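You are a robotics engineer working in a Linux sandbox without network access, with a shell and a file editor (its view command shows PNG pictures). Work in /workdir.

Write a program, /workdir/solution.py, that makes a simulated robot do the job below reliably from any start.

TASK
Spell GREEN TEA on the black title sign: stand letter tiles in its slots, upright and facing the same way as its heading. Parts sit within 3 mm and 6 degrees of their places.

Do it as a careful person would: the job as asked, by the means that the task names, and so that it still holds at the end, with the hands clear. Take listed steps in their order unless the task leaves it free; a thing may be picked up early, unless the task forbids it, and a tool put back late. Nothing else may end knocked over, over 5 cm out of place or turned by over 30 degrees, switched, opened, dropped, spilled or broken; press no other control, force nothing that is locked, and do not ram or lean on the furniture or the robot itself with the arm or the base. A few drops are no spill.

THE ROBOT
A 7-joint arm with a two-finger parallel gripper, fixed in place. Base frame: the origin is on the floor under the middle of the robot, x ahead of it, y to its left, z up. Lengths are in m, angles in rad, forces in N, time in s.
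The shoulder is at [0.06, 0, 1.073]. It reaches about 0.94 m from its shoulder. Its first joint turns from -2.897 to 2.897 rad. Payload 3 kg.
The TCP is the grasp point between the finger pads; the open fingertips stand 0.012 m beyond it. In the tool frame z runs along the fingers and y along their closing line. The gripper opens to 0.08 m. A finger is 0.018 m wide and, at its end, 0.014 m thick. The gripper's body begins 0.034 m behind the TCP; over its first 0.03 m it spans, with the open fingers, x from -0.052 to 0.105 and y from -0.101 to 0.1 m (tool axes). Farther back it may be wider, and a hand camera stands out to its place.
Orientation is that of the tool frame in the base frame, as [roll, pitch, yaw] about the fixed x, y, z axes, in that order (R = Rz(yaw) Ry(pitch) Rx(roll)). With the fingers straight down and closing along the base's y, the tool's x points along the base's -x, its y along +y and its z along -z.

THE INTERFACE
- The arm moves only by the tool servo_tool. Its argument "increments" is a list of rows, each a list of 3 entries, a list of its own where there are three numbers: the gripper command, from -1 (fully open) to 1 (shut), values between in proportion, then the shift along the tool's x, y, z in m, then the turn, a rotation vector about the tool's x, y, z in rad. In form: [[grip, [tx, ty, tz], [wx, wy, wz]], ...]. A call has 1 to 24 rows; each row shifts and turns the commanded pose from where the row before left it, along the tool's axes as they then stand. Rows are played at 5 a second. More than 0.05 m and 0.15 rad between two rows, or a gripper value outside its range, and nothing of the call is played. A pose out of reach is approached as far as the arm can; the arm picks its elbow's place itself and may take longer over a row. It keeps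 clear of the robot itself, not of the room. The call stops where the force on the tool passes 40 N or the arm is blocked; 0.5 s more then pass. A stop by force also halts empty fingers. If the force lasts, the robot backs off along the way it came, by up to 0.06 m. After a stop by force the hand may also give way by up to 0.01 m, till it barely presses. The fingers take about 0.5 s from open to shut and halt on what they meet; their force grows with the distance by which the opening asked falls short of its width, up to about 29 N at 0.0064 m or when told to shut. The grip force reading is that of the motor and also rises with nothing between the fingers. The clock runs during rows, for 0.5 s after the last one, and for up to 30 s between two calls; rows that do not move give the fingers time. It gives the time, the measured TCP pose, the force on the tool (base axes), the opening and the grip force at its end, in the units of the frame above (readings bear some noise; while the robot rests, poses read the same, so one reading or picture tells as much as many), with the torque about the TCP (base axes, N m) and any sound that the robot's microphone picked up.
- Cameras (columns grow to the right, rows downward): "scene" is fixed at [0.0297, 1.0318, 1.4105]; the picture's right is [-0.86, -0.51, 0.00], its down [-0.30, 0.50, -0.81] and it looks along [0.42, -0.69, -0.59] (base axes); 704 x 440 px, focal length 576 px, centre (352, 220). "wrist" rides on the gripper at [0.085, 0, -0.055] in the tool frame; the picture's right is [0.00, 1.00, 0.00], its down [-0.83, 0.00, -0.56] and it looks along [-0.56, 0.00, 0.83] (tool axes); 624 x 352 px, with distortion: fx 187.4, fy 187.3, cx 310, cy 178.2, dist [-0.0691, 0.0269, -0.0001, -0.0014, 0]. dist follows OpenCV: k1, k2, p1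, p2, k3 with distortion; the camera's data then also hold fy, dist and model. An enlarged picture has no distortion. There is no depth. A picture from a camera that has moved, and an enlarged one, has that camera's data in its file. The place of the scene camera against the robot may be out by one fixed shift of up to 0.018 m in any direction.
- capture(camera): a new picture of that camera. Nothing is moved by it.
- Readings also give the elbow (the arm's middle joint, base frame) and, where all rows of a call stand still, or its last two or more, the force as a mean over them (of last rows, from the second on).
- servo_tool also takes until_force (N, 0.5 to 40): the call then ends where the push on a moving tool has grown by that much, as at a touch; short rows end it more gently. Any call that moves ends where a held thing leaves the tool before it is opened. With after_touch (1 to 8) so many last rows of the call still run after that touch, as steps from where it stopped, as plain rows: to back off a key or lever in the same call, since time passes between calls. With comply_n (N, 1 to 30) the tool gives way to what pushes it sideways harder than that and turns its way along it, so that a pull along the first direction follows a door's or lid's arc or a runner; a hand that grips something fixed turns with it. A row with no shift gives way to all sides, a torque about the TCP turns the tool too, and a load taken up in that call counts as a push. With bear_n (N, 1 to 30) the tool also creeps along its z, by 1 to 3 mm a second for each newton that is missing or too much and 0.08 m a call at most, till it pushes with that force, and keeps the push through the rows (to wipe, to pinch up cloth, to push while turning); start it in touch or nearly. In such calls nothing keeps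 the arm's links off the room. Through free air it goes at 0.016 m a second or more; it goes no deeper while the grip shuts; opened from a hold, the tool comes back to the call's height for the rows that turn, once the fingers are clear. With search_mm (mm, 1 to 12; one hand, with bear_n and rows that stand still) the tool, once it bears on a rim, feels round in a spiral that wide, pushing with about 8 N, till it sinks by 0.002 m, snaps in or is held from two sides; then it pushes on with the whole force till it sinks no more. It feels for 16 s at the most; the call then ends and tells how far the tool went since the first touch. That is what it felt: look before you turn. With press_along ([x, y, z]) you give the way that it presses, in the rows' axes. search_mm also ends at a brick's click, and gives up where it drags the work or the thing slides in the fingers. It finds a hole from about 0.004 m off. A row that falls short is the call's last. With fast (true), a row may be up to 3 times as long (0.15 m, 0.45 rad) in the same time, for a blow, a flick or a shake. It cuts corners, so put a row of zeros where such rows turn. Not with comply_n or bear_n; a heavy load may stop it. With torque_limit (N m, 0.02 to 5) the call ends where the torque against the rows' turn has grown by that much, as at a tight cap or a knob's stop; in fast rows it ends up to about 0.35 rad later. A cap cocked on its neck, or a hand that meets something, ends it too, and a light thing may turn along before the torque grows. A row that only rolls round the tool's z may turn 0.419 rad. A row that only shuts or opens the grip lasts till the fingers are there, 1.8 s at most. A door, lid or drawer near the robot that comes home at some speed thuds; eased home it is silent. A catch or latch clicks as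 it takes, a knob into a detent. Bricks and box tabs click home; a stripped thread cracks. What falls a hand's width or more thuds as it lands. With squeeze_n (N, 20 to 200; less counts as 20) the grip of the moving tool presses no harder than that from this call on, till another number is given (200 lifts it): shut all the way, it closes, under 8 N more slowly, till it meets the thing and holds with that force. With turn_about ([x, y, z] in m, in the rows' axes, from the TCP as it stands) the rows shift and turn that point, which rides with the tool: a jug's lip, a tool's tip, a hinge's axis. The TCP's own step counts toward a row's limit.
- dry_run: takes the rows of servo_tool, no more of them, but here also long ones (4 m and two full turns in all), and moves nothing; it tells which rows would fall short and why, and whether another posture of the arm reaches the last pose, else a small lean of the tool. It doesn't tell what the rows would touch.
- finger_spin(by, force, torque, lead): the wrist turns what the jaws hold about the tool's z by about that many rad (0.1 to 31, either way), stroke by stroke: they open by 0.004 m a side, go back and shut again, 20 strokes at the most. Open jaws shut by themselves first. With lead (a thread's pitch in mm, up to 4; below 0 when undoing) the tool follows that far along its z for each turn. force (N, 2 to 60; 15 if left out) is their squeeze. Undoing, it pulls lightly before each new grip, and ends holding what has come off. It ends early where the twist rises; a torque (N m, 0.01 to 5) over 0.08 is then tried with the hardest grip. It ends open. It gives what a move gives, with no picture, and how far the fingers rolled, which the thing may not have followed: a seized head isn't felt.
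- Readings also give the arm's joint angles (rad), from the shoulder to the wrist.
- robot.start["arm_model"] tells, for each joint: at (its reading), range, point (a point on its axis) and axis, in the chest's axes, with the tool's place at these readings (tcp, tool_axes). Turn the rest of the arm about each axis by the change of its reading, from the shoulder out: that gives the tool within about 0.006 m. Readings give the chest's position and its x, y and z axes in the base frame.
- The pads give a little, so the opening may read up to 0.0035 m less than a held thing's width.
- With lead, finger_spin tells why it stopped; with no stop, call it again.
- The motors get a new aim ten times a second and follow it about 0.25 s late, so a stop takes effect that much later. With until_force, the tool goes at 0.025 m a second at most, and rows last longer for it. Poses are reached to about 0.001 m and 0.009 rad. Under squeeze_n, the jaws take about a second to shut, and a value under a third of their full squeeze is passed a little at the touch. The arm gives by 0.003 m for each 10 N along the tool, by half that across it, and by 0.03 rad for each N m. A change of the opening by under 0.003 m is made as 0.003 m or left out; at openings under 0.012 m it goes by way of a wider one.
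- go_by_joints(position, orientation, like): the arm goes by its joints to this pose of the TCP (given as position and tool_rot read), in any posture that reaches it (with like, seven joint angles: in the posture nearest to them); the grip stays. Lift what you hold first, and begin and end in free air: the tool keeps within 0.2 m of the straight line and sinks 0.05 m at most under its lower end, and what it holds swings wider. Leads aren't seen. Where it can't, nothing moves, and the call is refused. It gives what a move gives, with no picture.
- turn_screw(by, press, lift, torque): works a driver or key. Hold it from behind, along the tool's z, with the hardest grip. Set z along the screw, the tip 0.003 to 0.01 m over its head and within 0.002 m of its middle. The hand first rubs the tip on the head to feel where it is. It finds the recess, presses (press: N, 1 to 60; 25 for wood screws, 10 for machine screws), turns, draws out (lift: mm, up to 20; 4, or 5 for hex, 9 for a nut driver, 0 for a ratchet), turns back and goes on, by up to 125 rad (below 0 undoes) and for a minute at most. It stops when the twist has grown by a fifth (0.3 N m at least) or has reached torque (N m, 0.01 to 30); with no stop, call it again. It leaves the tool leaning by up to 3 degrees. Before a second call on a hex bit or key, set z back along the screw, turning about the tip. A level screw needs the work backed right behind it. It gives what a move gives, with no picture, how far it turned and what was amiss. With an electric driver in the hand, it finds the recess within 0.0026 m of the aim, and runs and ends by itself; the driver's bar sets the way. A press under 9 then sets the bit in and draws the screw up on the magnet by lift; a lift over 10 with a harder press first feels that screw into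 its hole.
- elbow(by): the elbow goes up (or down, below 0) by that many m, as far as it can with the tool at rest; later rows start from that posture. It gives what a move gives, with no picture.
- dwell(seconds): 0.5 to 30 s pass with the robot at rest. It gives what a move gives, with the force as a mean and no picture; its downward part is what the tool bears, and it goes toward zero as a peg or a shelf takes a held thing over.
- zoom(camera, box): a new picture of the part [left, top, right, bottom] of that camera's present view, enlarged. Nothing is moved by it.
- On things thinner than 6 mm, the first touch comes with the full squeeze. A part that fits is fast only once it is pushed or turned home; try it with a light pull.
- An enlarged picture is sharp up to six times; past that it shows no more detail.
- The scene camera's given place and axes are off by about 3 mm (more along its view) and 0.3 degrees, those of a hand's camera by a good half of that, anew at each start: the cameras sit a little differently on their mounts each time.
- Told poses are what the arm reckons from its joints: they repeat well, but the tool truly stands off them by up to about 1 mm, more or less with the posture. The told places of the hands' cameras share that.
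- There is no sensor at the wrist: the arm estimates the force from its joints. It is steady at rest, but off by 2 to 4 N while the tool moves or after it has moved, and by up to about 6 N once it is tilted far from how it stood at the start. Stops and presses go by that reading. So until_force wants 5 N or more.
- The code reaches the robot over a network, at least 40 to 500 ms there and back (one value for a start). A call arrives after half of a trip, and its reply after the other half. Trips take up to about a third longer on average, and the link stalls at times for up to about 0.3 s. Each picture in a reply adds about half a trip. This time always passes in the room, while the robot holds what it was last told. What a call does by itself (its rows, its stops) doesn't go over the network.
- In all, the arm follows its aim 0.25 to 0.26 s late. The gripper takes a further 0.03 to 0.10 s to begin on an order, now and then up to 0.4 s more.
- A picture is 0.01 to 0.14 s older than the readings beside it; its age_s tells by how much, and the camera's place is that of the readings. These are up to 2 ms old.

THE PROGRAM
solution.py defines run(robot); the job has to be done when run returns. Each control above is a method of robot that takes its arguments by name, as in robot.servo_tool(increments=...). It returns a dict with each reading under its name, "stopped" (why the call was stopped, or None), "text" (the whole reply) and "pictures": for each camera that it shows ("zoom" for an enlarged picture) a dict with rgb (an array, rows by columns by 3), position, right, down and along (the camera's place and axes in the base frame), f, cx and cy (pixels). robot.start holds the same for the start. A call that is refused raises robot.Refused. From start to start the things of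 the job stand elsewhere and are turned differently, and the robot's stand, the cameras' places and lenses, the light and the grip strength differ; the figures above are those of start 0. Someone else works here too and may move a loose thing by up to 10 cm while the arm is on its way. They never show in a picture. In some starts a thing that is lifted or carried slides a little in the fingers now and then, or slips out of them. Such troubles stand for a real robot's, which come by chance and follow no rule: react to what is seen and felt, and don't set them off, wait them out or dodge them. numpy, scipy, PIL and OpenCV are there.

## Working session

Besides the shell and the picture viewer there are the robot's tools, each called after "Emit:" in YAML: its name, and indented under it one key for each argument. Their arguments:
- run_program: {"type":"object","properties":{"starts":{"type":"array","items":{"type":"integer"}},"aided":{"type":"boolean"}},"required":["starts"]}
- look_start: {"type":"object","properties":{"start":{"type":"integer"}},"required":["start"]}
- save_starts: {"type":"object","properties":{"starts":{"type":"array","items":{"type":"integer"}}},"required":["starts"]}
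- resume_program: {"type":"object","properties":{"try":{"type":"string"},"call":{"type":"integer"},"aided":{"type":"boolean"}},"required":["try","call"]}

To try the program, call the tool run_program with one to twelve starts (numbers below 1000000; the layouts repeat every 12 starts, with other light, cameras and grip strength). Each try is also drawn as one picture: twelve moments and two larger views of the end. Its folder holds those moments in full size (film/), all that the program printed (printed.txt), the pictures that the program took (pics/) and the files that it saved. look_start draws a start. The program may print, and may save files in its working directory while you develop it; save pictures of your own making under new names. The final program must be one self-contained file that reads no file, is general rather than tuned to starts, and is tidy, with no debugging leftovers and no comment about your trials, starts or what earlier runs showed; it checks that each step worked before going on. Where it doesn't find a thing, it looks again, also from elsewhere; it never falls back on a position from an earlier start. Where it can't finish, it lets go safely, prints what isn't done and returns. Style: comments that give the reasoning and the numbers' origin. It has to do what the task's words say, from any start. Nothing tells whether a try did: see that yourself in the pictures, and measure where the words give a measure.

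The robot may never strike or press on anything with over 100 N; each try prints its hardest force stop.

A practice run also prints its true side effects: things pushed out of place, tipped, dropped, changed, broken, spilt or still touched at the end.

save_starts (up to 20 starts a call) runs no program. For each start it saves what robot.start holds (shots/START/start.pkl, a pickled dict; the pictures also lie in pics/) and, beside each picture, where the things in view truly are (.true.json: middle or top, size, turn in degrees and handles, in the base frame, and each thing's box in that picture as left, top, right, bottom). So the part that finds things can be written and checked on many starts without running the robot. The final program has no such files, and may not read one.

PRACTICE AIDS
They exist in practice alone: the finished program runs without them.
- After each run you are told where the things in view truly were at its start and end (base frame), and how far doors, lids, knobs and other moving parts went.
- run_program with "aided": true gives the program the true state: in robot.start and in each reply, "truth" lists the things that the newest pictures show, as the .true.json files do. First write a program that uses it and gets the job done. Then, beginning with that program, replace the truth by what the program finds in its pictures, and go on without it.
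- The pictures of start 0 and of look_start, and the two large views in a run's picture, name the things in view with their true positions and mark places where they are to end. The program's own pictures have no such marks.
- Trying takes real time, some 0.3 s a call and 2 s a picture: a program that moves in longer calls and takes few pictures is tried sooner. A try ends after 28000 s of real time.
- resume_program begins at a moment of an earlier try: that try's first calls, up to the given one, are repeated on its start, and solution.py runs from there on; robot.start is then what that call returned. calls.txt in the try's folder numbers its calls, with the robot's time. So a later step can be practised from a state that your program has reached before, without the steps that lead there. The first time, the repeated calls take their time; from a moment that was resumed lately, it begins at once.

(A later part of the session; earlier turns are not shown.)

```bash
cd /workdir && cat src/2_vision.py
```

```text
# ---------------------------------------------------------------- pictures

# The counter's teal relative to its green channel. Scaling every picture to it
# removes exposure and colour cast; the sign is then neutral at about 0.85.
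COUNTER_COLOUR = np.array([0.63, 1.0, 1.02], np.float32)
# On that scale the weakest channel is over 2.3 on a tile's top, unless the picture clips below that, and over
# 1.0 on a face in the shade. Wood can be as bright as such a face, but its green is under 0.8 of its red
# or its blue under 0.7 of its green.
BRIGHT, PALE = 1.9, 1.0


def paleness(rgb):
    """The weakest channel, dimmed where the colour is that of wood."""
    r, g, b = cv2.split(cv2.GaussianBlur(rgb, (0, 0), 0.8))
    return rgb.min(2) * np.clip(np.minimum(g / r - 0.74, b / g - 0.68) / 0.13, 0.4, 1)


def camera_frame(data):
    axes = np.column_stack([data["right"], data["down"], data["along"]])
    return frame(data["position"], Rotation.from_matrix(axes).as_matrix())


class Picture:
    """A picture without distortion, with its camera and its pixel classes."""

    def __init__(self, data):
        camera = camera_frame(data)
        self.camera, self.eye, self.f = camera, camera[:3, 3], data["f"]
        # The given centre counts from the picture's corner, arrays from the first pixel's middle.
        lens = np.array([[self.f, 0, data["cx"] - 0.5], [0, self.f, data["cy"] - 0.5], [0, 0, 1]])
        self.matrix = lens @ inverse(camera)[:3]
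        rgb = data["rgb"].astype(np.float32) + 2
        r, g, b = cv2.split(cv2.GaussianBlur(rgb, (0, 0), 1.2))
        self.counter = (r < 0.79 * g) & (b > 0.85 * g) & (b < 1.22 * g) & (g > 25) & (g < 190)
        # Where too little of the counter shows, its usual green level of 90 stands in.
        gain = COUNTER_COLOUR / (np.median(rgb[self.counter], axis=0) if self.counter.mean() > 0.03 else
                                 90 * COUNTER_COLOUR)
        rgb *= gain
        self.rgb, pale = rgb, paleness(rgb)
        self.whiteness = np.log(pale + 0.3)
        self.log_brightness = np.log(rgb.mean(2))
        self.redness = np.log(rgb[..., 0] / rgb[..., 1])
        r, g, b = cv2.split(cv2.GaussianBlur(rgb, (0, 0), 0.8))
        pale = cv2.GaussianBlur(pale, (0, 0), 0.8)
        self.grey = (np.abs(np.log(r / b)) < 0.17) & (pale < 1.45)
        self.bright, white = pale > min(BRIGHT, 215 * gain.min()), (pale > PALE) & ~self.counter
        ink = (g > 1.2 * r) & (g > 1.15 * b)
        self.tile = ndimage.binary_fill_holes(white | ink & ndimage.binary_dilation(white, iterations=3))
        self.open = np.ones(white.shape, bool)     # False where the hand is in the way

    def project(self, points):
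        p = np.asarray(points) @ self.matrix[:, :3].T + self.matrix[:, 3]
        return p[..., :2] / np.maximum(p[..., 2:], 1e-3)

    def pixel_size(self, point):
        return (point - self.eye) @ self.camera[:3, 2] / self.f

    def sample(self, image, points):
        """The image's values where the points lie, zero outside it."""
        uv = self.project(points)
        return ndimage.map_coordinates(image, [uv[..., 1], uv[..., 0]], np.float32, order=1)

    def shows(self, points):
        return self.sample(self.open, points) > 0.99

    def silhouette(self, points):
        mask = np.zeros(self.open.shape, np.uint8)
        if ((points - self.eye) @ self.camera[:3, 2]).min() > 0.005:
            hull = cv2.convexHull(np.round(16 * self.project(points)).astype(np.int32))
            cv2.fillConvexPoly(mask, hull, 1, shift=4)
        return mask > 0

    def plan(self, image, grid, z):
        """The image laid onto the grid at height z."""
        cells = np.array([[grid.step, 0, grid.low[0]], [0, grid.step, grid.low[1]], [0, 0, z], [0, 0, 1]])
        warp = self.matrix @ cells
        laid = cv2.warpPerspective(image.astype(np.float32), warp, grid.shape[::-1],
                                   flags=cv2.INTER_LINEAR | cv2.WARP_INVERSE_MAP)
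        rows, columns = np.ogrid[:grid.shape[0], :grid.shape[1]]
        return laid * (warp[2, 0] * columns + warp[2, 1] * rows + warp[2, 2] > 0)


class Grid:
    """Square cells over the counter; arrays on it are indexed [y, x]."""

    def __init__(self, low, high, step):
        self.low, self.step = np.asarray(low, float), step
        self.shape = tuple(int(n) + 1 for n in (np.asarray(high) - self.low)[::-1] / step)

    def points(self):
        rows, columns = np.indices(self.shape)
        return self.low + self.step * np.stack([columns, rows], -1)

    def lookup(self, values, points):
        cells = np.round((np.asarray(points)[..., :2] - self.low) / self.step).astype(int)
        return values[np.clip(cells[..., 1], 0, self.shape[0] - 1),
                      np.clip(cells[..., 0], 0, self.shape[1] - 1)]


def agreement(pictures, kind, grid, heights):
    """For each cell, the share of the sight lines through these heights that end on that kind of pixel."""
    hits, sights = np.zeros(grid.shape, np.float32), np.zeros(grid.shape, np.float32)
    for picture, z in itertools.product(pictures, heights):
        hits += picture.plan(getattr(picture, kind) & picture.open, grid, z)
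        sights += picture.plan(picture.open, grid, z)
    return hits / np.maximum(sights, len(heights))


def rectangles(share, grid, half, ring, yaw_step, least):
    """Rectangles that are full inside and empty in a ring around, best first, as (x, y, yaw)."""
    n = int(np.hypot(*(half[:2] + ring)) / grid.step) + 1
    y, x = np.mgrid[-n:n + 1, -n:n + 1] * grid.step
    best, best_yaw = np.zeros(grid.shape, np.float32), np.zeros(grid.shape)
    for yaw in np.arange(0, np.pi, yaw_step):
        beyond = np.maximum(np.abs(x * np.cos(yaw) + y * np.sin(yaw)) - half[0],
                            np.abs(y * np.cos(yaw) - x * np.sin(yaw)) - half[1])
        inside, around = beyond < -grid.step / 2, (beyond > grid.step / 2) & (beyond < ring)
        score = cv2.filter2D(share, -1, (inside / inside.sum() - 0.7 * around / around.sum()).astype(np.float32))
        best_yaw[score > best] = yaw
        best = np.maximum(best, score)
    peaks = (best > least) & (best == ndimage.maximum_filter(best, int(2 * half[1] / grid.step) + 1))
    order = np.argsort(-best[peaks])
    return np.column_stack([grid.points()[peaks], best_yaw[peaks]])[order]


# ---------------------------------------------------------------- fitting outlines

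def find_steps(picture, image, marks, search, least):
    """How far outward of each mark the image falls most steeply; NaN where it falls by under least."""
    points, outward, along = marks
    pixel = picture.pixel_size(points)[:, None]
    count = int(max(2 * search / np.median(pixel), 4)) + 4
    offsets = 0.5 * pixel * np.arange(-count, count + 1)
    lines = points[:, None] + offsets[..., None] * outward[:, None]
    profile = np.mean([picture.sample(image, lines + (k * pixel * along)[:, None]) for k in (-1.5, 0, 1.5)], 0)
    fall = -ndimage.gaussian_filter1d(profile, 1.6, axis=1, order=1)
    index = fall[:, 3:-3].argmax(1) + 3
    rows = np.arange(len(points))
    before, peak, after = (fall[rows, index + k] for k in (-1, 0, 1))
    # A blurred step is spread over some seven of these half-pixel samples.
    found = (7 * peak > least) & (peak >= before) & (peak >= after)
    found &= picture.shows(lines[:, 0]) & picture.shows(lines[:, -1])
    fraction = 0.5 * (after - before) / np.maximum(2 * peak - before - after, 1e-9)
    return np.where(found, offsets[rows, index] + 0.5 * pixel[:, 0] * fraction, np.nan)


def fit(box, pictures, edges, spread, searches, slack=0.0):
    """Moves the box till its edges lie on the pictures' edges; gives the share of marks that do.

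    edges(picture) gives (image, marks, least step, weight) for the box as it stands.
    spread is how far it may plausibly shift and turn along its own axes, and slack
    how far the pictures may disagree. A seventh unknown, the swell in pixels, takes
    up that bright things look a little wider than they are.
    """
    start, swell, share = box.pose, 0.0, 0.0
    stiffness = 1 / np.append(spread, 0.7) ** 2
    for search in searches:
        rows, misses, pixels, weights = [], [], [], []
        for picture in pictures:
            for image, marks, least, weight in edges(picture):
                marks = [m[picture.shows(marks[0])] for m in marks]
                if len(marks[0]):
                    pixel = picture.pixel_size(marks[0])
                    point, outward = apply(inverse(box.pose), marks[0]), marks[1] @ box.pose[:3, :3]
                    rows.append(np.column_stack([outward, np.cross(point, outward), pixel]))
                    misses.append(find_steps(picture, image, marks, search, least) - swell * pixel)
                    pixels.append(pixel)
                    weights.append(np.full(len(pixel), weight))
        if not rows:
            return 0.0
        rows, misses, pixels, weights = map(np.concatenate, (rows, misses, pixels, weights))
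        found = np.isfinite(misses)
        if found.sum() < 12:
            return 0.0
        rows, misses, noise, weights = rows[found], misses[found], pixels[found] + slack, weights[found]
        drift = inverse(start) @ box.pose
        so_far = np.concatenate([drift[:3, 3], rotation_vector(drift), [swell]])
        step = np.zeros(7)
        for width in (0.5 * search, 0.25 * search, 0.1 * search, 0.0):
            w = weights / (noise ** 2 * (1 + ((misses - rows @ step) / (width + 0.7 * noise)) ** 2) ** 2)
            step = np.linalg.solve((rows.T * w) @ rows + np.diag(stiffness),
                                   (rows.T * w) @ misses - stiffness * so_far)
        box.pose = box.pose @ shift(*step[:3]) @ turn(*step[3:6])
        swell += step[6]
        share = (np.abs(misses - rows @ step) < 1.2 * noise + 0.0002).sum() / len(found)
    return share


def unhidden(marks, eye, boxes, margin=0.001):
    keep = np.ones(len(marks[0]), bool)
    for box in boxes:
        keep &= ~box.hides(marks[0], eye, margin)
    return [m[keep] for m in marks]


def fit_tile(tile, pictures, others, spread, searches, slack=0.0):
    def edges(picture):
        marks = tile.outline(picture.eye, max(0.0015, 3 * picture.pixel_size(tile.centre)))
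        marks = unhidden(marks, picture.eye, others)
        # White on white gives no edge, so marks with another tile behind them are left out too.
        keep = np.ones(len(marks[0]), bool)
        for other in others:
            if isinstance(other, Tile):
                keep &= ~other.hides(2 * marks[0] - picture.eye, picture.eye)
        return [(picture.whiteness, [m[keep] for m in marks], 0.2, 1.0)]
    return fit(tile, pictures, edges, spread, searches, slack)


def fit_sign(sign, pictures, empty, others, spread, searches, slack=0.0):
    """The outline, grey against teal, finds the sign; the sharper rims of its empty slots settle it."""
    def edges(picture):
        spacing = max(0.002, 3 * picture.pixel_size(sign.centre))
        outline = unhidden(sign.outline(picture.eye, 2 * spacing), picture.eye, others, 0.002)
        result = [(picture.redness, outline, 0.15, 0.3)]
        if len(empty):
            rims = unhidden(sign.slot_rims(empty, picture.eye, spacing), picture.eye, others, 0.002)
            result.append((picture.log_brightness, rims, 0.12, 1.0))
        return result
    return fit(sign, pictures, edges, spread, searches, slack)


def whiteness_of(tile, pictures, others=()):
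    """The share of the tile's body that shows white, in the median picture; None if it is out of view."""
    points = apply(tile.pose, lattice((-0.7, 0.7, 4), (-0.4, 0.4, 2), (-0.8, 0.8, 6)) * TILE_HALF)
    points = points[points[:, 2] > tile.rim + 0.003]
    shares = []
    for picture in pictures:
        seen = unhidden([points[picture.shows(points)]], picture.eye, others, 0.0)[0]
        if len(seen) > len(points) / 3:
            shares.append(picture.sample(picture.tile, seen).mean())
    return np.median(shares) if shares else None


# ---------------------------------------------------------------- finding the sign and the tiles

# Pictures from different sides disagree by this much through the camera mount's error.
MOUNT_SLACK = 0.0007
LEVEL = 0.002       # how far a thing that stands on the counter may seem to tilt


def slot_contrast(sign, pictures, x):
    """How unlike the sign's plain top the middle line looks at x, in the picture where it does least."""
    middle = apply(sign.pose, lattice((x - 0.006, x + 0.006, 5), (-0.004, 0.004, 3), (0.018, 0.018, 1)))
    beside = apply(sign.pose, lattice((-0.15, 0.15, 15), (-0.022, 0.022, 2), (0.018, 0.018, 1)))
    contrasts = []
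    for picture in pictures:
        if picture.shows(middle).all() and picture.shows(beside).sum() > 8:
            plain = np.median(picture.sample(picture.log_brightness, beside[picture.shows(beside)]))
            contrasts.append(np.abs(picture.sample(picture.log_brightness, middle) - plain).mean())
    return min(contrasts, default=np.nan)


def match_sign(pose, pictures, filled, front_known):
    """How well a sign about this frame, with tiles in the filled slots, matches the pictures, and that sign."""
    sign, spread = Sign(pose), [0.02, 0.02, 0.003, LEVEL, LEVEL, 0.1]
    seated = [sign.seated(slot) for slot in filled]
    if fit_sign(sign, pictures, [], seated, spread, (0.015, 0.008, 0.004), MOUNT_SLACK) < 0.35:
        return 0.0, sign
    if not front_known:
        # The space between the words lies at x = 0.04; at x = -0.04 there is a slot.
        evidence = slot_contrast(sign, pictures, -0.04) - slot_contrast(sign, pictures, 0.04)
        if not abs(evidence) > 0.12:
            return 0.0, sign
        sign.pose = sign.pose @ turn(z=np.pi * (evidence < 0))
    empty = [slot for slot in range(len(WORD)) if slot not in filled]
    return fit_sign(sign, pictures, empty, seated, spread, (0.003, 0.002), MOUNT_SLACK), sign


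def find_sign(pictures, low, high, filled, before):
    """The sign, or None. One that was seen before keeps its front: it can only have been moved a little."""
    grid, top = Grid(low, high, 0.004), [COUNTER_Z + 2 * SIGN_HALF[2]]
    share = agreement(pictures, "grey", grid, top)
    if filled:
        share = np.minimum(share + agreement(pictures, "tile", grid, top), 1)
    poses = [standing(x, y, COUNTER_Z + SIGN_HALF[2], yaw)
             for x, y, yaw in rectangles(share, grid, SIGN_HALF, 0.025, np.radians(3), 0.25)[:6]]
    if before:
        poses = [before.pose] + [pose @ turn(z=np.pi * (pose[:3, 0] @ before.pose[:3, 0] < 0)) for pose in poses]
    best = (0.0, None)
    for _ in range(2):
        best = max([best] + [match_sign(pose, pictures, filled, bool(before)) for pose in poses], key=lambda m: m[0])
        # Its long edges match wherever it lies along them, so the best one is also tried at shifts along itself.
        poses = [best[1].pose @ shift(x) for x in (-0.04, -0.02, 0.02, 0.04)] if best[1] else []
    return best[1] if best[0] > 0.5 else None


def stands_on_counter(tile, pictures):
    """Whether the counter shows right before a face of the tile; a rack reaches out 0.02 m there."""
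    for picture, side in itertools.product(pictures, (-1, 1)):
        before = apply(tile.pose, lattice((-0.012, 0.012, 5), (0.012 * side, 0.012 * side, 1), (0, 0, 1)))
        before[:, 2] = COUNTER_Z
        if picture.sample(picture.counter & picture.open, before).mean() > 0.75:
            return True
    return False


def find_standing_tiles(pictures, low, high, known, neighbours):
    """Tiles that stand on the counter or in a rack, other than the known boxes.

    Every sight line through a standing tile ends on a pale pixel, and through its top on a bright one.
    Cells for which that holds in all pictures make up its footprint.
    """
    grid, guesses = Grid(low, high, 0.002), []
    for z in COUNTER_Z + TILE_HALF[2] + np.array([0.0, RACK_FLOOR]):
        share = (agreement(pictures, "bright", grid, [z + TILE_HALF[2] - 0.001])
                 * agreement(pictures, "tile", grid, [z - 0.008, z + 0.008])) ** 2
        guesses += [Tile(standing(x, y, z, yaw), COUNTER_Z + RACK_TOP)
                    for x, y, yaw in rectangles(share, grid, TILE_HALF, 0.008, np.radians(7.5), 0.3)[:30]]
    tiles = []
    for tile in confirm(guesses, pictures, known, neighbours, [0.005, 0.005, 0.004, LEVEL, LEVEL, 0.15], 0.45):
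        # The camera's mount makes heights read wrong by 3 mm from close by, and by twice that from afar.
        foot = tile.centre[2] - TILE_HALF[2] - COUNTER_Z
        if foot < 0.0025 or stands_on_counter(tile, pictures):
            tile.rim = COUNTER_Z
        if -0.007 < foot < RACK_TOP + 0.005:
            tiles.append(tile)
    return tiles


def unexplained(picture, known):
    """The pixels that are open to view and do not show one of the known tiles."""
    mask = picture.open.copy()
    for tile in known:
        if isinstance(tile, Tile):
            mask &= ~picture.silhouette(tile.corners(0.002))
    return mask


def stray_spots(pictures, low, high, known):
    """Middles of places, a fair part of a tile in size, that look pale from all sides and are no known tile."""
    grid, heights = Grid(low, high, 0.004), COUNTER_Z + np.arange(0.004, 0.09, 0.006)
    strays = [picture.tile & unexplained(picture, known) for picture in pictures]
    solid = np.array([(agreement(pictures, "tile", grid, [z]) > 0.7)
                      & (sum(picture.plan(stray, grid, z) for picture, stray in zip(pictures, strays)) > 1.5)
                      for z in heights])
    parts, count = ndimage.label(ndimage.binary_opening(solid, np.ones((1, 2, 2))))
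    cells = [np.argwhere(parts == k) for k in range(1, count + 1)]
    # A whole tile fills 300 of these cells.
    return [np.append(grid.low + grid.step * c.mean(0)[:0:-1], heights[c[:, 0]].mean()) for c in cells if len(c) > 40]


def find_fallen_tiles(pictures, poses, known):
    """Tiles about these frames, however they lie or lean."""
    # A box that may turn freely matches a white cap or label by up to 0.7; a real tile reaches 0.9.
    tiles = confirm([Tile(pose) for pose in poses], pictures, known, [], [0.005] * 3 + [0.15] * 3, 0.75)
    for tile in tiles:
        tile.settle()
    # It must rest on something, and the sign is the highest thing to fall onto.
    return [tile for tile in tiles if tile.corners()[:, 2].min() < COUNTER_Z + 2 * SIGN_HALF[2] + 0.008]


def likely_poses(pictures, spot, known):
    """Frames for a tile about this spot whose silhouettes cover most stray pale pixels and fewest others."""
    views = []
    for picture in sorted(pictures, key=lambda p: np.linalg.norm(p.eye - spot)):
        points = spot + lattice((-0.055, 0.055, 25), (-0.055, 0.055, 25)) @ picture.camera[:3, :2].T
        telling = picture.sample(unexplained(picture, known), points) > 0.5
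        for box in known:
            telling &= ~box.hides(points, picture.eye)
        if picture.shows(spot[None])[0] and len(views) < 5:
            views.append((picture.eye, points[telling], 2 * picture.sample(picture.tile, points[telling]) - 1))
    # Level on the counter, then any way at all, 0.35 rad apart; ever closer variations of the best follow.
    level = lattice((-0.01, 0.01, 3), (-0.01, 0.01, 3), (0, 0, 1), (0, np.pi / 2, 2), (0, np.pi / 2, 2), (0, 2.8, 9))
    slanted = lattice((0, 0, 1), (0, 0, 1), (0, 0, 1), (0, 2.8, 9), (0, np.pi / 2, 5), (0, 5.9, 18))
    poses, chance = [], np.random.default_rng(0)
    for starts, free in ((level, 0), (slanted, 1)):
        middles, turns = spot + starts[:, :3], Rotation.from_euler("yxz", starts[:, 3:])
        for width in (1.0, 0.7, 0.5, 0.3, 0.0):
            axes, scores = turns.as_matrix(), np.zeros(len(turns))
            middles[:, 2] = np.maximum(free * middles[:, 2], COUNTER_Z + np.abs(axes[:, 2]) @ TILE_HALF)
            for eye, points, values in views:
                enter, leave = crossing(TILE_HALF, (eye - middles)[:, None] @ axes, (points - eye) @ axes)
                scores += (enter < leave) @ values
            best = np.tile(np.argsort(-scores)[:12], 30)
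            noise = width * chance.normal(size=(len(best), 6)) * (np.arange(len(best)) >= 12)[:, None]
            middles = middles[best] + 0.005 * noise[:, :3]
            turns = Rotation.from_rotvec(0.2 * noise[:, 3:] * (free, free, 1)) * turns[best]
        poses += [frame(middles[k], turns[k].as_matrix()) for k in range(2)]
    return poses


def find_tiles(pictures, low, high, known, neighbours, wanted, hints=()):
    """The tiles between these corners. Where no standing one matches well, any position is tried, if wanted there."""
    tiles = find_standing_tiles(pictures, low, high, known, neighbours)
    certain = known + neighbours + [tile for tile in tiles if tile.score > 0.9]
    spots = [spot for spot in stray_spots(pictures, low, high, certain) if wanted(spot)]
    poses = list(hints) + [pose for spot in spots for pose in likely_poses(pictures, spot, certain)]
    for tile in find_fallen_tiles(pictures, poses, certain):
        rivals = [other for other in tiles if apart(other.pose, tile.pose)[0] < 0.02]
        if all(tile.lean > 0.15 and tile.score > rival.score for rival in rivals):
            tiles = [other for other in tiles if other not in rivals] + [tile]
    return tiles


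def confirm(guesses, pictures, known, neighbours, spread, least):
    """Fits the guessed tiles and keeps those that match the pictures and are not inside a better one."""
    for tile in guesses:
        others = known + [t for t in guesses + neighbours if 0.025 < np.linalg.norm(t.centre - tile.centre) < 0.15]
        share = fit_tile(tile, pictures, others, spread, (0.005, 0.003, 0.002), MOUNT_SLACK)
        tile.score = share * (whiteness_of(tile, pictures, known) or 0.0) ** 2
    tiles = []
    for tile in sorted(guesses, key=lambda guess: -guess.score):
        core = apply(tile.pose, lattice((-0.6, 0.6, 3), (0, 0, 1), (-0.7, 0.7, 3)) * TILE_HALF)
        # A tile may reach into the sign, through a slot, but not into another tile.
        if tile.score > least and all(box.distance(core if isinstance(box, Tile) else tile.centre).min() > 0.002
                                      for box in known + tiles):
            tiles.append(tile)
    return tiles


# ---------------------------------------------------------------- reading letters

# The face without its rounded border, as a reader sees it, in cells of 0.5 mm.
FACE = lattice((0.026, -0.026, 105), (-0.0155, 0.0155, 63)).reshape(105, 63, 2)


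def pattern_of(ink):
    """The ink stretched to fill a square, so that the letter's size and place do not count."""
    rows, columns = np.nonzero(ink > 0.5)
    cut = ink[rows.min():rows.max() + 1, columns.min():columns.max() + 1].astype(np.float32)
    square = cv2.GaussianBlur(cv2.resize(cut, (24, 24), interpolation=cv2.INTER_AREA), (0, 0), 1.0)
    return unit((square - square.mean()).ravel())


# OpenCV's stroke font, drawn this bold, correlates with the tiles' letters by about 0.9.
PATTERNS = {letter: pattern_of(cv2.putText(np.zeros((170, 170), np.uint8), letter, (30, 130),
                                           cv2.FONT_HERSHEY_SIMPLEX, 4, 1, 15))
            for letter in string.ascii_uppercase}


def ink_on(tile, side, picture, others):
    """How much of the light each cell of a face takes away; None if the face is not in plain view."""
    points = apply(tile.pose, np.dstack([-side * FACE[..., 1], np.full(FACE.shape[:2], side * TILE_HALF[1]),
                                         FACE[..., 0]]))
    if side * tile.pose[:3, 1] @ unit(picture.eye - tile.centre) < 0.25:
        return None
    seen = picture.shows(points) & (points[..., 2] > tile.rim + 0.002)
    for box in others:
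        seen &= ~box.hides(points, picture.eye)
    if seen[:76].mean() < 0.85 and seen[-76:].mean() < 0.85 or seen[30:-30].mean() < 0.85:
        return None
    red = np.where(seen, picture.sample(picture.rgb[..., 0], points), 0)
    # Closing wipes out the strokes, 5 mm wide, and leaves the bare face with its shading.
    return seen * (1 - red / np.maximum(ndimage.grey_closing(red, (21, 21)), 1e-3))


def read(tile, pictures, others):
    """Notes on the tile what its faces show, and turns its frame so that the letter reads upright."""
    best = (0.0, None, None)
    for picture, side in itertools.product(pictures, (-1, 1)):
        ink = ink_on(tile, side, picture, others)
        if ink is None:
            continue
        strength = np.percentile(ink, 96)
        if strength < 0.15:     # strokes take away 0.3 even in a blurred picture
            if side < 0:
                tile.letter, tile.match = None, 0.0
            continue
        ink = np.minimum(ink / strength, 1)
        parts = ndimage.label(ink > 0.5)[0]
        strokes = parts == np.bincount(parts[parts > 0]).argmax()
        ink *= ndimage.binary_dilation(strokes, iterations=3)
        rows = np.nonzero(strokes)[0]
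        # The letters sit 6 mm above the middle, which tells which end is up.
        inverted = rows.min() + rows.max() > len(ink)
        pattern = pattern_of(ink[::-1, ::-1] if inverted else ink)
        letter = max(PATTERNS, key=lambda name: PATTERNS[name] @ pattern)
        if np.ptp(rows) > 30 and PATTERNS[letter] @ pattern > best[0]:
            best = (PATTERNS[letter] @ pattern, letter, turn(z=np.pi * (side > 0)) @ turn(y=np.pi * inverted))
    if best[0] > 0.72:
        tile.match, tile.letter, tile.pose = best[0], best[1], tile.pose @ best[2]
```

```bash
cd /workdir && cat src/3_arm.py
```

```text
# ---------------------------------------------------------------- the arm

SHOULDER = np.array([0.06, 0.0, 1.073])
# From the arm model: the lengths from joint to joint, how far the forearm's axis points
# below that line, and how far the wrist's middle lies behind the TCP and beside the tool's axis.
UPPER_ARM, FOREARM, FOREARM_DIP = 0.3265, 0.3925, 0.212
WRIST_BEHIND, WRIST_BESIDE = 0.207, 0.088
# The last joint's range; it reads zero where the tool's x points at the robot.
ROLL_LOW, ROLL_HIGH = -3.648, 2.077
FULL_OPENING = 0.08
FINGERTIP = 0.012       # beyond the TCP


class Surprise(Exception):
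    """A step did not go as planned, so what is known of the counter may be out of date."""


def azimuth(point):
    return np.arctan2(point[1] - SHOULDER[1], point[0] - SHOULDER[0])


def radius(point):
    return np.linalg.norm((point - SHOULDER)[:2])


def hanging(position, heading, tilt=(0, 0, 0)):
    """A tool that points down with its x along the heading, then tilted by a rotation vector."""
    return frame(position) @ turn(*tilt) @ turn(z=heading) @ turn(x=np.pi)


def outward_tilt(bearing, angle):
    """The tilt that swings the fingers away from the robot."""
    return angle * np.array([np.sin(bearing), -np.cos(bearing), 0])


def nearest_turn(angle, to):
    return (angle - to + np.pi) % (2 * np.pi) + to - np.pi


def wrist_of(tool):
    """The wrist's middle with the elbow up, and its three joints' angles: swing, bend and roll."""
    axis = tool[:3, 2]
    behind = tool[:3, 3] - WRIST_BEHIND * axis - SHOULDER
    forearm = unit(behind * (1, 1, 0))
    for _ in range(4):
        middle = behind - WRIST_BESIDE * unit(forearm - (forearm @ axis) * axis)
        length, ahead = np.linalg.norm(middle), unit(middle * (1, 1, 0))
        cosine = np.clip((length ** 2 + FOREARM ** 2 - UPPER_ARM ** 2) / (2 * length * FOREARM), -1, 1)
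        pitch = np.arcsin(middle[2] / length) - np.arccos(cosine) - FOREARM_DIP
        forearm = np.cos(pitch) * ahead + np.sin(pitch) * UP
    swing = np.arctan2(axis @ (ahead[1], -ahead[0], 0), axis @ (np.sin(pitch) * ahead - np.cos(pitch) * UP))
    x, y, z = forearm @ tool[:3, :3]
    roll = nearest_turn(np.arctan2(y, -x), (ROLL_LOW + ROLL_HIGH) / 2)
    return SHOULDER + middle, swing, np.arctan2(np.hypot(x, y), z), roll


def tilt_and_roll(tool):
    """The tool's tilt from hanging, and what the last joint reads once that tilt is taken out."""
    axis = np.cross(-UP, tool[:3, 2])
    tilt = unit(axis) * np.arctan2(np.linalg.norm(axis), -tool[2, 2])
    roll = azimuth(tool[:3, 3]) + np.pi - yaw_of(turn(*-tilt) @ tool)
    return tilt, nearest_turn(roll, wrist_of(tool)[3])


def spare_reach(tool):
    x, y, z = apply(inverse(tool), SHOULDER)
    return UPPER_ARM + FOREARM - np.hypot(z + WRIST_BEHIND, np.hypot(x, y) - WRIST_BESIDE)


def spare_roll(tool):
    """How far the last joint is from its stops, or the wrist from flipping over, as it does when nearly straight."""
    _, swing, bend, roll = wrist_of(tool)
    return min(roll - ROLL_LOW, ROLL_HIGH - roll, 2 * (bend - 0.4), 2.0 - abs(swing))


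def reachable(tool):
    """Swinging the elbow aside adds a little to the last joint's range, but not at full stretch."""
    reach = spare_reach(tool)
    return reach > 0.003 and spare_roll(tool) > (-0.1 if reach > 0.04 else 0.1)


def within_reach(tool):
    """The pose, drawn towards the robot if it is near the end of the arm's reach."""
    inward = frame(0.005 * unit((SHOULDER - tool[:3, 3]) * (1, 1, 0)))
    while spare_reach(tool) < 0.008 and radius(tool[:3, 3]) > 0.3:
        tool = inward @ tool
    return tool


def path(start, goal, step, angle):
    """Poses on the straight way to the goal. The tool turns the way round that the last joint allows."""
    ends = []
    for tool in (start, goal):
        tilt, roll = tilt_and_roll(tool)
        ends.append(np.concatenate([tool[:3, 3], [azimuth(tool[:3, 3]) + np.pi - roll], tilt]))
    way = ends[1] - ends[0]
    count = int(max(np.linalg.norm(way[:3]) / step, (abs(way[3]) + np.linalg.norm(way[4:])) / angle)) + 1
    return [hanging(v[:3], v[3], v[4:]) for v in np.linspace(ends[0], ends[1], count + 1)[1:]]


def spanning(tool, low, high):
    low, high = np.array(low), np.array(high)
    return Box(tool @ frame((low + high) / 2), np.abs(high - low) / 2)


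def fingers(tool, opening, stroke=0.0):
    """Each finger's tip as the data give it, and its thicker shank as the wrist camera shows it.

    With a stroke, they take up all the room that they sweep in opening by that much.
    """
    boxes = []
    for side in (-1, 1):
        shut, opened = side * opening / 2, side * (opening + stroke) / 2
        boxes.append(spanning(tool, (-0.009, shut, -0.007), (0.009, opened + side * 0.014, FINGERTIP)))
        boxes.append(spanning(tool, (-0.011, shut, -0.034), (0.011, opened + side * 0.026, -0.007)))
    return boxes


def hand_body(tool):
    """The gripper's housing, the camera's mount across it, and the wrist's two parts, with 2 mm to spare.

    The outer sizes are given; the scene camera shows how little of that span is filled.
    """
    return [spanning(tool, (-0.027, -0.103, -0.15), (0.027, 0.103, -0.032)),
            spanning(tool, (-0.054, -0.018, -0.1), (0.107, 0.018, -0.042)),
            spanning(tool, (-0.052, -0.052, -0.29), (0.052, 0.052, -0.09)),
            Box(frame(wrist_of(tool)[0]), np.full(3, 0.065))]


class Arm:
    """Moves the tool between poses and takes pictures with the camera on it."""

    def __init__(self, robot):
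        self.robot, self.command = robot, -1.0
        self.held = None            # the frame, in the tool's, of the tile that it holds
        self.note(robot.start)
        self.aim = self.pose        # rows count from the commanded pose, not from the measured one
        data = robot.start["pictures"]["wrist"]
        self.mount = inverse(self.pose) @ camera_frame(data)
        self.lens = np.array([[data["f"], 0, data["cx"]], [0, data["fy"], data["cy"]], [0, 0, 1]])
        self.distortion, self.size = np.array(data["dist"], float), np.array(data["rgb"].shape[1::-1])

    def note(self, reply):
        self.pose = frame(reply["position"], Rotation.from_euler("xyz", reply["tool_rot"]).as_matrix())
        self.opening, self.joints = reply["grip_width"], reply["joint angles"]
        return reply

    def rows(self, goals, step, angle):
        poses = [self.aim]
        for goal in goals:
            poses += path(poses[-1], goal, step, angle)
        steps = [inverse(a) @ b for a, b in zip(poses, poses[1:])]
        return [[self.command, s[:3, 3].tolist(), rotation_vector(s).tolist()] for s in steps]

    def still(self):
        return [[self.command, [0, 0, 0], [0, 0, 0]]]

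    def can_reach(self, *goals):
        rows = self.rows(goals, 0.3, 0.7)
        return len(rows) > 24 or "short" not in self.robot.dry_run(increments=rows)["text"]

    def attempt(self, *goals, step=0.04, angle=0.13, touch=None):
        """Goes through the goals and tells whether it got to the last; with touch, that force ends the move."""
        rows = self.rows(goals, step, angle) + self.still()
        guard = {"until_force": touch} if touch else {}
        for first in range(0, len(rows), 24):
            stopped = self.note(self.robot.servo_tool(increments=rows[first:first + 24], **guard))["stopped"]
            if stopped:
                break
        # Friction in the joints leaves the tool up to 1.5 mm and 0.01 rad off its aim.
        distance, turned = apart(self.pose, goals[-1])
        arrived = not stopped and distance < 0.008 and turned < 0.05
        self.aim = goals[-1] if arrived and distance < 0.002 and turned < 0.015 else self.pose
        self.check_hold()
        return arrived

    def check_hold(self):
        if self.held is not None and self.opening < TILE_HALF[1]:
            self.held = None
            raise Surprise("the tile slipped out of the fingers")

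    def feel_down(self, force):
        """Bears straight down with this force, feeling round in a small spiral for a way in."""
        down = -self.aim[2, :3]
        self.note(self.robot.servo_tool(increments=3 * self.still(), bear_n=force, search_mm=3,
                                        press_along=down.tolist()))
        self.aim = self.pose
        self.check_hold()

    def move(self, *goals, **how):
        if not self.attempt(*goals, **how):
            raise Surprise("the arm was stopped on its way")

    def raise_elbow(self):
        """The arm lets its elbow stray sideways a little with every turn; the third joint shows by how much."""
        if abs(self.joints[2]) > 0.4:
            self.note(self.robot.elbow(by=0.2))

    def grip(self, opening):
        self.command = float(np.clip(1 - 2 * opening / FULL_OPENING, -1, 1))
        self.note(self.robot.servo_tool(increments=self.still()))

    def pixels(self, tool, points):
        """Where the points lie in the camera's whole picture when the tool stands so."""
        seen = apply(inverse(tool @ self.mount), points)
        seen[:, 2] = np.maximum(seen[:, 2], 0.45 * np.hypot(seen[:, 0], seen[:, 1]) + 1e-6)
        return cv2.projectPoints(seen, np.zeros(3), np.zeros(3), self.lens, self.distortion)[0][:, 0]

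    def sees(self, tool, points):
        """Whether the points lie in the picture, above the fingers, which begin at row 225."""
        pixels = self.pixels(tool, points)
        return (pixels > (20, 3)).all() and (pixels < (self.size[0] - 20, 222)).all()

    def picture(self, box):
        """An enlarged picture of that box of pixels, with the hand and what it holds masked."""
        box = np.clip(np.reshape(box, (2, 2)), 0, self.size).astype(int).ravel().tolist()
        picture = Picture(self.robot.zoom(camera="wrist", box=box)["pictures"]["zoom"])
        tool = self.tool_in(picture)
        masked = fingers(tool, self.opening) + [spanning(tool, (-0.033, -0.101, -0.05), (0.033, 0.101, -0.034))]
        for part in masked + ([] if self.held is None else [Tile(tool @ self.held)]):
            picture.open &= ~picture.silhouette(part.corners(0.003))
        return picture

    def picture_of(self, points):
        pixels = self.pixels(self.pose, points)
        return self.picture([pixels.min(0), pixels.max(0)])

    def tool_in(self, picture):
        return picture.camera @ inverse(self.mount)
```

```bash
cd /workdir && cat src/4_scene.py
```

```text
# ---------------------------------------------------------------- what is known of the counter

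HAND_POINTS = lattice((-0.05, 0.105, 7), (-0.1, 0.1, 9), (-0.05, -0.05, 1))
WRIST_POINTS = lattice((-0.05, 0.05, 3), (-0.05, 0.05, 3), (-0.3, -0.15, 3))


class Scene:
    """The sign and the tiles as boxes, and a map of the counter for all else."""

    def __init__(self):
        self.sign, self.tiles = None, []
        self.filled = set()             # the slots that hold their tile
        self.failed = []                # poses of the tool that the arm did not get to
        self.missed = []                # places where a close look did not find the tile expected there
        self.origins = None             # the letters and frames of the loose tiles as they first stood
        self.grid = Grid((-1.0, -1.05), (1.1, 1.05), 0.005)
        self.cells = np.dstack([self.grid.points(), np.full(self.grid.shape, COUNTER_Z + RACK_FLOOR)])
        self.bare = np.zeros(self.grid.shape, bool)

    @property
    def empty(self):
        return [slot for slot in range(len(WORD)) if slot not in self.filled]

    def sign_boxes(self):
        return [self.sign] + [self.sign.seated(slot) for slot in self.filled] if self.sign else []

    def boxes(self, without=None):
        return [box for box in self.sign_boxes() + self.tiles if box is not without]

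    def on_counter(self, point):
        """White things off the counter or far out of reach are of no use, even if they look like tiles."""
        return self.grid.lookup(self.inset, point) > 0 and radius(point) < 0.97

    def astray(self, tile):
        """Whether the tile has fallen over or onto the sign. One that is read may lean a little and still be taken."""
        on_sign = self.sign.distance(tile.centre - TILE_HALF[2] * UP) < 0.004
        return on_sign or tile.lean > (0.45 if tile.letter else 0.15)

    def origin_of(self, tile):
        """Where a spare tile stood before it was knocked over, as a list of that one goal or of none."""
        poses = [pose for letter, pose in self.origins if letter in (tile.letter, None)
                 and all(box.distance(pose[:3, 3]) > 0.015 for box in self.boxes(tile))]
        poses = sorted(poses, key=lambda pose: apart(pose, tile.pose)[0])
        return [(0.0, pose) for pose in poses[:1] if tile.letter and tile.letter not in WORD]

    def misses(self, tile):
        return sum(np.linalg.norm(place - tile.centre) < 0.025 for place in self.missed)

    def vacated(self, pictures):
        """The filled slots in which these pictures show no tile."""
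        shares = {slot: whiteness_of(self.sign.seated(slot), pictures) for slot in self.filled}
        return {slot for slot, share in shares.items() if share is not None and share < 0.6}

    def merge(self, found, pictures):
        """Puts newly found tiles in place of the old ones there, drops those seen to be gone, and reads."""
        for old in list(self.tiles):
            heir = min(found, key=lambda tile: apart(tile.pose, old.pose)[0], default=None)
            moved = apart(heir.pose, old.pose)[0] if heir else np.inf
            if moved < 0.012:
                heir.succeed(old)
            whiteness = whiteness_of(old, pictures, self.sign_boxes())
            if moved < 0.025 or whiteness is not None and whiteness < 0.6:
                self.tiles.remove(old)
        self.tiles += found
        for tile in found:
            read(tile, pictures, self.boxes(tile))
        if self.origins is None:
            self.origins = [(tile.letter, standing(*tile.centre[:2], COUNTER_Z + TILE_HALF[2], yaw_of(tile.pose)))
                            for tile in self.tiles if not tile.racked]

    def chart(self, pictures, low, high):
        """Updates the map between these corners. The counter shows through glass, so most pictures must agree."""
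        grid, hits, sights, covered = self.grid, 0, 0, 0
        for picture in pictures:
            clear = picture.open.copy()
            for box in self.boxes():
                clear &= ~picture.silhouette(box.corners(0.005))
            hits = hits + picture.plan(picture.counter & clear, grid, COUNTER_Z)
            sights = sights + picture.plan(clear, grid, COUNTER_Z)
            covered = covered + picture.plan(picture.open, grid, COUNTER_Z)
        near_rack, near_loose = np.zeros((2, *grid.shape), bool)
        for box in self.boxes():
            if isinstance(box, Tile) and box.racked:
                near_rack |= box.distance(self.cells) < 0.06
            else:
                near_loose |= box.distance(self.cells) < 0.04
        # What only the sign or a loose tile hides counts as bare: those two are kept clear of as boxes.
        bare = np.where(sights > 0.5, hits > 0.6 * sights, near_loose)
        within = ((self.cells[..., :2] > low) & (self.cells[..., :2] < high)).all(-1)
        self.bare = np.where(within & (covered > 0.5), bare, self.bare)
        solid = np.argwhere(ndimage.binary_opening(self.bare, iterations=4))[:, ::-1].astype(np.int32)
        if not len(solid):
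            raise Surprise("the counter is not in view")
        counter = cv2.fillConvexPoly(np.zeros(grid.shape, np.uint8), cv2.convexHull(solid), 1) > 0
        self.inset = grid.step * ndimage.distance_transform_edt(counter)
        # Behind the counter's visible part anything may stand; in front of it there is only air.
        behind = np.linalg.norm(self.cells[..., :2] - SHOULDER[:2], axis=-1) > 0.85
        parts = ndimage.label(ndimage.binary_opening(~self.bare & ((self.inset > 0.02) | behind)))[0]
        # Patches under 3 square cm are only scuffs in the counter's top.
        blocked = (parts > 0) & (np.bincount(parts.ravel())[parts] >= 12)
        self.room = grid.step * ndimage.distance_transform_edt(~blocked)
        self.from_clutter = grid.step * ndimage.distance_transform_edt(~blocked | near_rack)

    def crowding(self, tool):
        """How far the hand's body reaches over things of unknown height, from 0 to 1."""
        return max(np.clip(1 - self.grid.lookup(self.from_clutter, apply(tool, points)) / 0.04, 0, 1).mean()
                   for points in (HAND_POINTS, WRIST_POINTS))


class Obstacles:
    """Boxes that the hand is to keep clear of, in the scene's map."""

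    def __init__(self, scene, boxes):
        self.scene, self.boxes = scene, boxes
        self.points = np.vstack([np.zeros((0, 3))] + [box.edge_points() for box in boxes])

    def gap(self, parts):
        """The least distance of these parts from the boxes, from the counter and from the racks."""
        corners = np.vstack([part.corners() for part in parts])
        floor = COUNTER_Z + RACK_TOP * (self.scene.grid.lookup(self.scene.room, corners) == 0)
        gaps = [(corners[:, 2] - floor).min()]
        near = self.points[((self.points > corners.min(0) - 0.02) & (self.points < corners.max(0) + 0.02)).all(1)]
        if len(near):
            gaps += [part.distance(near).min() for part in parts]
            gaps += [box.distance(corners).min() for box in self.boxes]
        return min(gaps)

    def effort(self, tool, opening, stroke=0.0):
        """The cost of having the hand there: infinite if it cannot be, and more the closer it gets to that."""
        if not reachable(tool) or any(np.less(apart(tool, old), (0.006, 0.1)).all() for old in self.scene.failed):
            return np.inf
        gap = self.gap(fingers(tool, opening, stroke) + hand_body(tool))
        if gap < 0.001:
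            return np.inf
        return (max(0, 1 - gap / 0.006) + 0.6 * max(0, 1 - spare_reach(tool) / 0.02)
                + 0.3 * max(0, 1 - spare_roll(tool) / 0.2) + 3 * self.scene.crowding(tool))


# ---------------------------------------------------------------- choosing grips, views and places

# held is the tile's frame in the tool's; tool and opening are how the hand stands before it shuts.
Grip = collections.namedtuple("Grip", "cost held tool opening width")
EDGES, FACES, ENDS = range(3)       # the tile's axis along which the fingers close
RELEASE = 0.014                     # how much wider than a tile the fingers open to let go


def rest_frame(tile, closing):
    """The tile's own axes, renamed so that z is the upward one and y the closing one, and the half sizes."""
    y, z = np.eye(3)[closing], -tile.down
    axes = np.column_stack([np.cross(y, z), y, z])
    return frame(axes=axes), np.abs(axes.T) @ TILE_HALF


def grips_across(tile, closing, leans):
    """Ways to take the tile from above with the fingers closing along this axis of it.

    The tool may lean about the closing line. To reach farther it may also tip the tile as it shuts:
    by 0.1 rad in a rack, which is the play of its slots, or by 0.3 on the counter. A leaning tile
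    may be tipped upright in the same way.
    """
    rest, half = rest_frame(tile, closing)
    deepest = min(0.011, 2 * half[2] - FINGERTIP - 0.0025)
    tips, slant = [0.0], np.arcsin(tile.pose[2, closing])
    if closing == FACES and abs(slant) > 0.15:
        tips += [-slant / 2, -slant]
    elif closing == FACES and spare_reach(hanging(tile.centre, 0)) < 0.02:
        tips += [-0.1, 0.1] + ([-0.2, 0.2, -0.3, 0.3] if tile.rim == COUNTER_Z else [])
    foot, grips = rest @ shift(z=-half[2]), []
    # Grips nearer to the tile's rim are for tight places; 8 mm of the pads each way still hold it.
    heights = [higher for higher in (0, 0.003, 0.014) if FINGERTIP + deepest - higher > 0.008]
    asides = [(0.0, 0.0)] + [(side * (half[0] - inset), cost) for side in (-1, 1)
                             for inset, cost in ((0.01, 0.3), (0.004, 0.5), (-0.001, 1.5)) if inset < half[0]]
    for tip, lean, (aside, off_centre), higher in itertools.product(tips, leans, asides, heights):
        tipped = tile.pose @ foot @ turn(x=tip) @ inverse(foot)
        grasp = rest @ shift(aside, 0, half[2] - deepest + higher) @ turn(y=lean) @ turn(x=np.pi)
        for flip, play in itertools.product((0, np.pi), (0.01, 0.006, 0.003)):
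            tool = grasp @ turn(z=flip)
            tilt = np.arccos(np.clip(-(tipped @ tool)[2, 2], -1, 1))
            cost = tilt + abs(lean) + 3 * abs(tip) + off_centre + 100 * higher + 0.004 / play - 0.4
            opening = 2 * (half[1] + play + 2 * half[2] * abs(tip))
            grips.append(Grip(cost, inverse(tool), tipped @ tool, min(opening, FULL_OPENING), 2 * half[1]))
    return grips


def grips_on(tile, closings, most_lean):
    """Ways to take the tile across any of these axes that are about level, plainest first."""
    leans = 0.09 * np.arange(-int(most_lean / 0.09), int(most_lean / 0.09) + 1)
    grips = [grip for closing in closings if not tile.down[closing] for grip in grips_across(tile, closing, leans)]
    return sorted(grips, key=lambda grip: grip.cost)


def plan_transfer(scene, tile, grips, goals, least=np.inf):
    """The best grip and goal, costing under least, for which the hand fits at both ends, or None.

    Each goal is a cost and a frame for the tile, all of them the same way up and equally high.
    Grips and goals come cheapest first.
    """
    before, after, best = Obstacles(scene, scene.boxes()), Obstacles(scene, scene.boxes(tile)), None
    for grip in grips if goals else []:
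        if grip.cost >= least:
            break
        end = goals[0][1] @ inverse(grip.held)
        if min(part.corners()[:, 2].min() for part in fingers(end, grip.width) + hand_body(end)[:2]) < COUNTER_Z:
            continue    # the hand would be in the counter, at any of the goals
        taking = grip.cost + before.effort(grip.tool, grip.opening)
        if taking < least and after.gap(fingers(grip.tool, grip.width)) < 0.001:
            continue    # the shutting fingers would catch a neighbour
        for cost, goal in goals:
            if taking + cost >= least:
                break
            cost += taking + after.effort(goal @ inverse(grip.held), grip.width, RELEASE)
            if cost < least:
                best, least = (grip, goal), cost
    return best


def parking_places(scene, near, down):
    """Frames for a tile on bare counter in easy reach, with its direction down facing down, nearest first.

    It is easiest to take again with room round it and its face, or if it lies its top, towards the robot.
    """
    spots = scene.grid.points()[::10, ::10].reshape(-1, 2)
    spots = np.column_stack([spots, np.full(len(spots), COUNTER_Z + np.abs(down) @ TILE_HALF)])
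    room = np.min([scene.grid.lookup(scene.room, spots), scene.grid.lookup(scene.inset, spots) - 0.01]
                  + [box.distance(spots) for box in scene.boxes()], axis=0)
    reach = np.linalg.norm((spots - SHOULDER)[:, :2], axis=1)
    costs = np.linalg.norm(spots - near, axis=1) + 6 * np.maximum(0, 0.1 - room) + 2 * np.maximum(0, reach - 0.68)
    resting = frame(axes=Rotation.align_vectors([-UP], [down])[0].as_matrix())
    x, y, _ = apply(resting, (0, -1, 0) if down[2] else UP)
    facing = [(costs[k], standing(*spots[k], azimuth(spots[k]) + np.pi - np.arctan2(y, x)))
              for k in np.argsort(costs) if room[k] > 0.045 and reach[k] < 0.76][:24]
    return sorted(((cost + 0.05 * abs(yaw), place @ turn(z=yaw) @ resting)
                   for cost, place in facing for yaw in np.arange(-6, 6) * np.pi / 6), key=lambda goal: goal[0])


def plan_views(scene, arm, tile):
    """Two tool poses that show the tile from both sides, or failing that from the near side, or None.

    Both have the same orientation, so that the error of the camera's mount is the same in both.
    The camera stands abreast of the tile, where it sees through the gaps to its neighbours.
    """
    thin = FACES if abs(tile.pose[2, FACES]) < 0.7 else EDGES
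    far_side = np.sign(tile.pose[:3, thin] @ (tile.centre - SHOULDER))
    across = unit(far_side * tile.pose[:3, thin] * (1, 1, 0))
    along = np.cross(across, UP)
    one_sided = 0.0 if tile.letter and not scene.astray(tile) else 5.0
    roll, best, least = tilt_and_roll(arm.aim)[1], None, np.inf
    for angle, eighth in itertools.product((0.0, 0.25, 0.5), range(8)):
        tool = hanging(tile.centre, np.arctan2(along[1], along[0]) + eighth * np.pi / 4,
                       outward_tilt(azimuth(tile.centre), angle))
        turning = 0.05 * abs(tilt_and_roll(tool)[1] - roll) + 2 * angle + 0.5 * (eighth % 4 > 0)
        if turning >= least:
            continue
        places = []
        for offset, aside in itertools.product((-0.13, -0.09, -0.05, 0.0, 0.06, 0.09), (-0.025, 0.025, -0.06, 0.06)):
            eye = tile.centre + offset * across + aside * along + 0.18 * UP
            pose = frame(eye - tool[:3, :3] @ arm.mount[:3, 3], tool[:3, :3])
            if spare_reach(pose) > 0.008 and spare_roll(pose) > 0.2 and arm.sees(pose, tile.corners(0.008)):
                places.append((offset, 8 * (abs(aside) - 0.025) + 3 * scene.crowding(pose), pose))
        for (near, near_cost, first), (far, far_cost, second) in itertools.combinations(places, 2):
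            cost = turning + near_cost + far_cost + 10 * (abs(near + 0.09) + 0.09 - far) + one_sided * (far <= 0)
            if far - near > 0.055 and cost < least:
                best, least = [first, second], cost
    return best and sorted(best, key=lambda tool: apart(tool, arm.aim)[0])


# A hanging tool has 0.02 m of reach to spare at this distance from the first joint's axis.
EASY_RADIUS = 0.787


def far_slots(sign_pose, slots):
    return [slot for slot in slots if radius(apply(sign_pose, (SLOT_X[slot], 0, 0))) > EASY_RADIUS + 0.008]


def work_places(scene, slots, limit):
    """Frames for the sign on bare counter with these slots within the limit, least motion first."""
    sign, moves = scene.sign, lattice((-0.24, 0.24, 25), (-0.24, 0.24, 25), (-1.2, 1.2, 25))
    yaws = yaw_of(sign.pose) + moves[:, 2]

    def line(xs):
        ways = np.column_stack([np.cos(yaws), np.sin(yaws)])
        return (sign.centre[:2] + moves[:, :2])[:, None] + np.asarray(xs)[:, None] * ways[:, None]

    good = np.linalg.norm(line(SLOT_X[slots]) - SHOULDER[:2], axis=-1).max(1) < limit
    good &= scene.grid.lookup(scene.room, line(np.linspace(-0.18, 0.18, 19))).min(1) > SIGN_HALF[1] + 0.015
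    good &= scene.grid.lookup(scene.inset, line([-0.15, 0.15])).min(1) > SIGN_HALF[1]
    motion = np.linalg.norm(moves[:, :2], axis=1) + 0.15 * np.abs(moves[:, 2])
    return [standing(*sign.centre[:2] + moves[k, :2], sign.centre[2], yaws[k])
            for k in np.argsort(motion) if good[k]]


def plan_slide(scene, goals, to_fill):
    """The sign's frame in the tool's and the first of the goals to which it can be slid so, or None.

    The fingers take the sign across its width, 11 mm down its sides; the hand's body then passes
    over the loose tiles. The grip must leave room for the slots to fill, as it is used to slide back.
    """
    sign, loose = scene.sign, Obstacles(scene, scene.tiles)
    on_sign = Obstacles(scene, [scene.sign.seated(slot) for slot in scene.filled | set(to_fill)])
    handles = [shift(x, 0, SIGN_HALF[2] + 0.001) @ turn(x=np.pi) @ turn(z=flip)
               for x in sorted(np.linspace(-0.18, 0.18, 19), key=abs) for flip in (0, np.pi)]
    handles = [handle for handle in handles if spare_roll(sign.pose @ handle) > 0.2
               and all(near.effort(sign.pose @ handle, FULL_OPENING) < 1.0 for near in (on_sign, loose))]
    rim = Sign(np.eye(4)).edge_points()
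    rim = rim[rim[:, 2] > 0]

    def room(pose):
        points = apply(pose, rim)
        return min([scene.grid.lookup(scene.room, points).min()] + [t.distance(points).min() for t in scene.tiles])

    for goal, handle in itertools.product(goals[:150], handles[:6]):
        start, end = sign.pose @ handle, goal @ handle
        turning = abs(tilt_and_roll(end)[1] - tilt_and_roll(start)[1])
        if spare_reach(end) < 0.015 or spare_roll(end) < 0.2 or turning > 2.0:
            continue
        # On the way it may come as close to things as it stands at either end.
        least = min(0.012, room(sign.pose) - 0.003, room(goal) - 0.003)
        way = path(start, end, 0.015, 0.05)
        if all(room(tool @ inverse(handle)) >= least and loose.effort(tool, FULL_OPENING) < np.inf for tool in way):
            return inverse(handle), goal
    return None


DRAW = 0.038        # a rack may be drawn this far and still count as in its place, which is within 0.05


def rack_mates(scene, tile):
    """The tiles in the same rack: its rows are 0.076 apart and 0.094 long."""
    return [other for other in scene.tiles if other.racked and apart(other.pose, tile.pose)[0] < 0.135]


def plan_draw(scene, tile):
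    """A shift that brings the tile's rack nearer, and the loose tiles in its way; None if there is no room."""
    rack = np.min([mate.distance(scene.cells) for mate in rack_mates(scene, tile)], axis=0) < 0.1
    parts = ndimage.label(rack & (scene.room == 0))[0]
    rack = parts == max(1, scene.grid.lookup(parts, tile.centre))
    plans = []
    for swerve in (0.0, -0.3, 0.3, -0.6, 0.6):
        bearing = azimuth(tile.centre) + np.pi + swerve
        way = DRAW * np.array([np.cos(bearing), np.sin(bearing), 0])
        swept = np.vstack([scene.cells[rack] + share * way for share in (0.5, 1.0)])
        free = scene.grid.lookup(rack | (scene.room > 0), swept) & (scene.grid.lookup(scene.inset, swept) > 0)
        if free.mean() > 0.98 and scene.sign.distance(swept).min() > 0.002:
            plans.append((way, [t for t in scene.tiles if not t.racked and t.distance(swept).min() < 0.006]))
    return min(plans, key=lambda plan: len(plan[1]), default=None)
```

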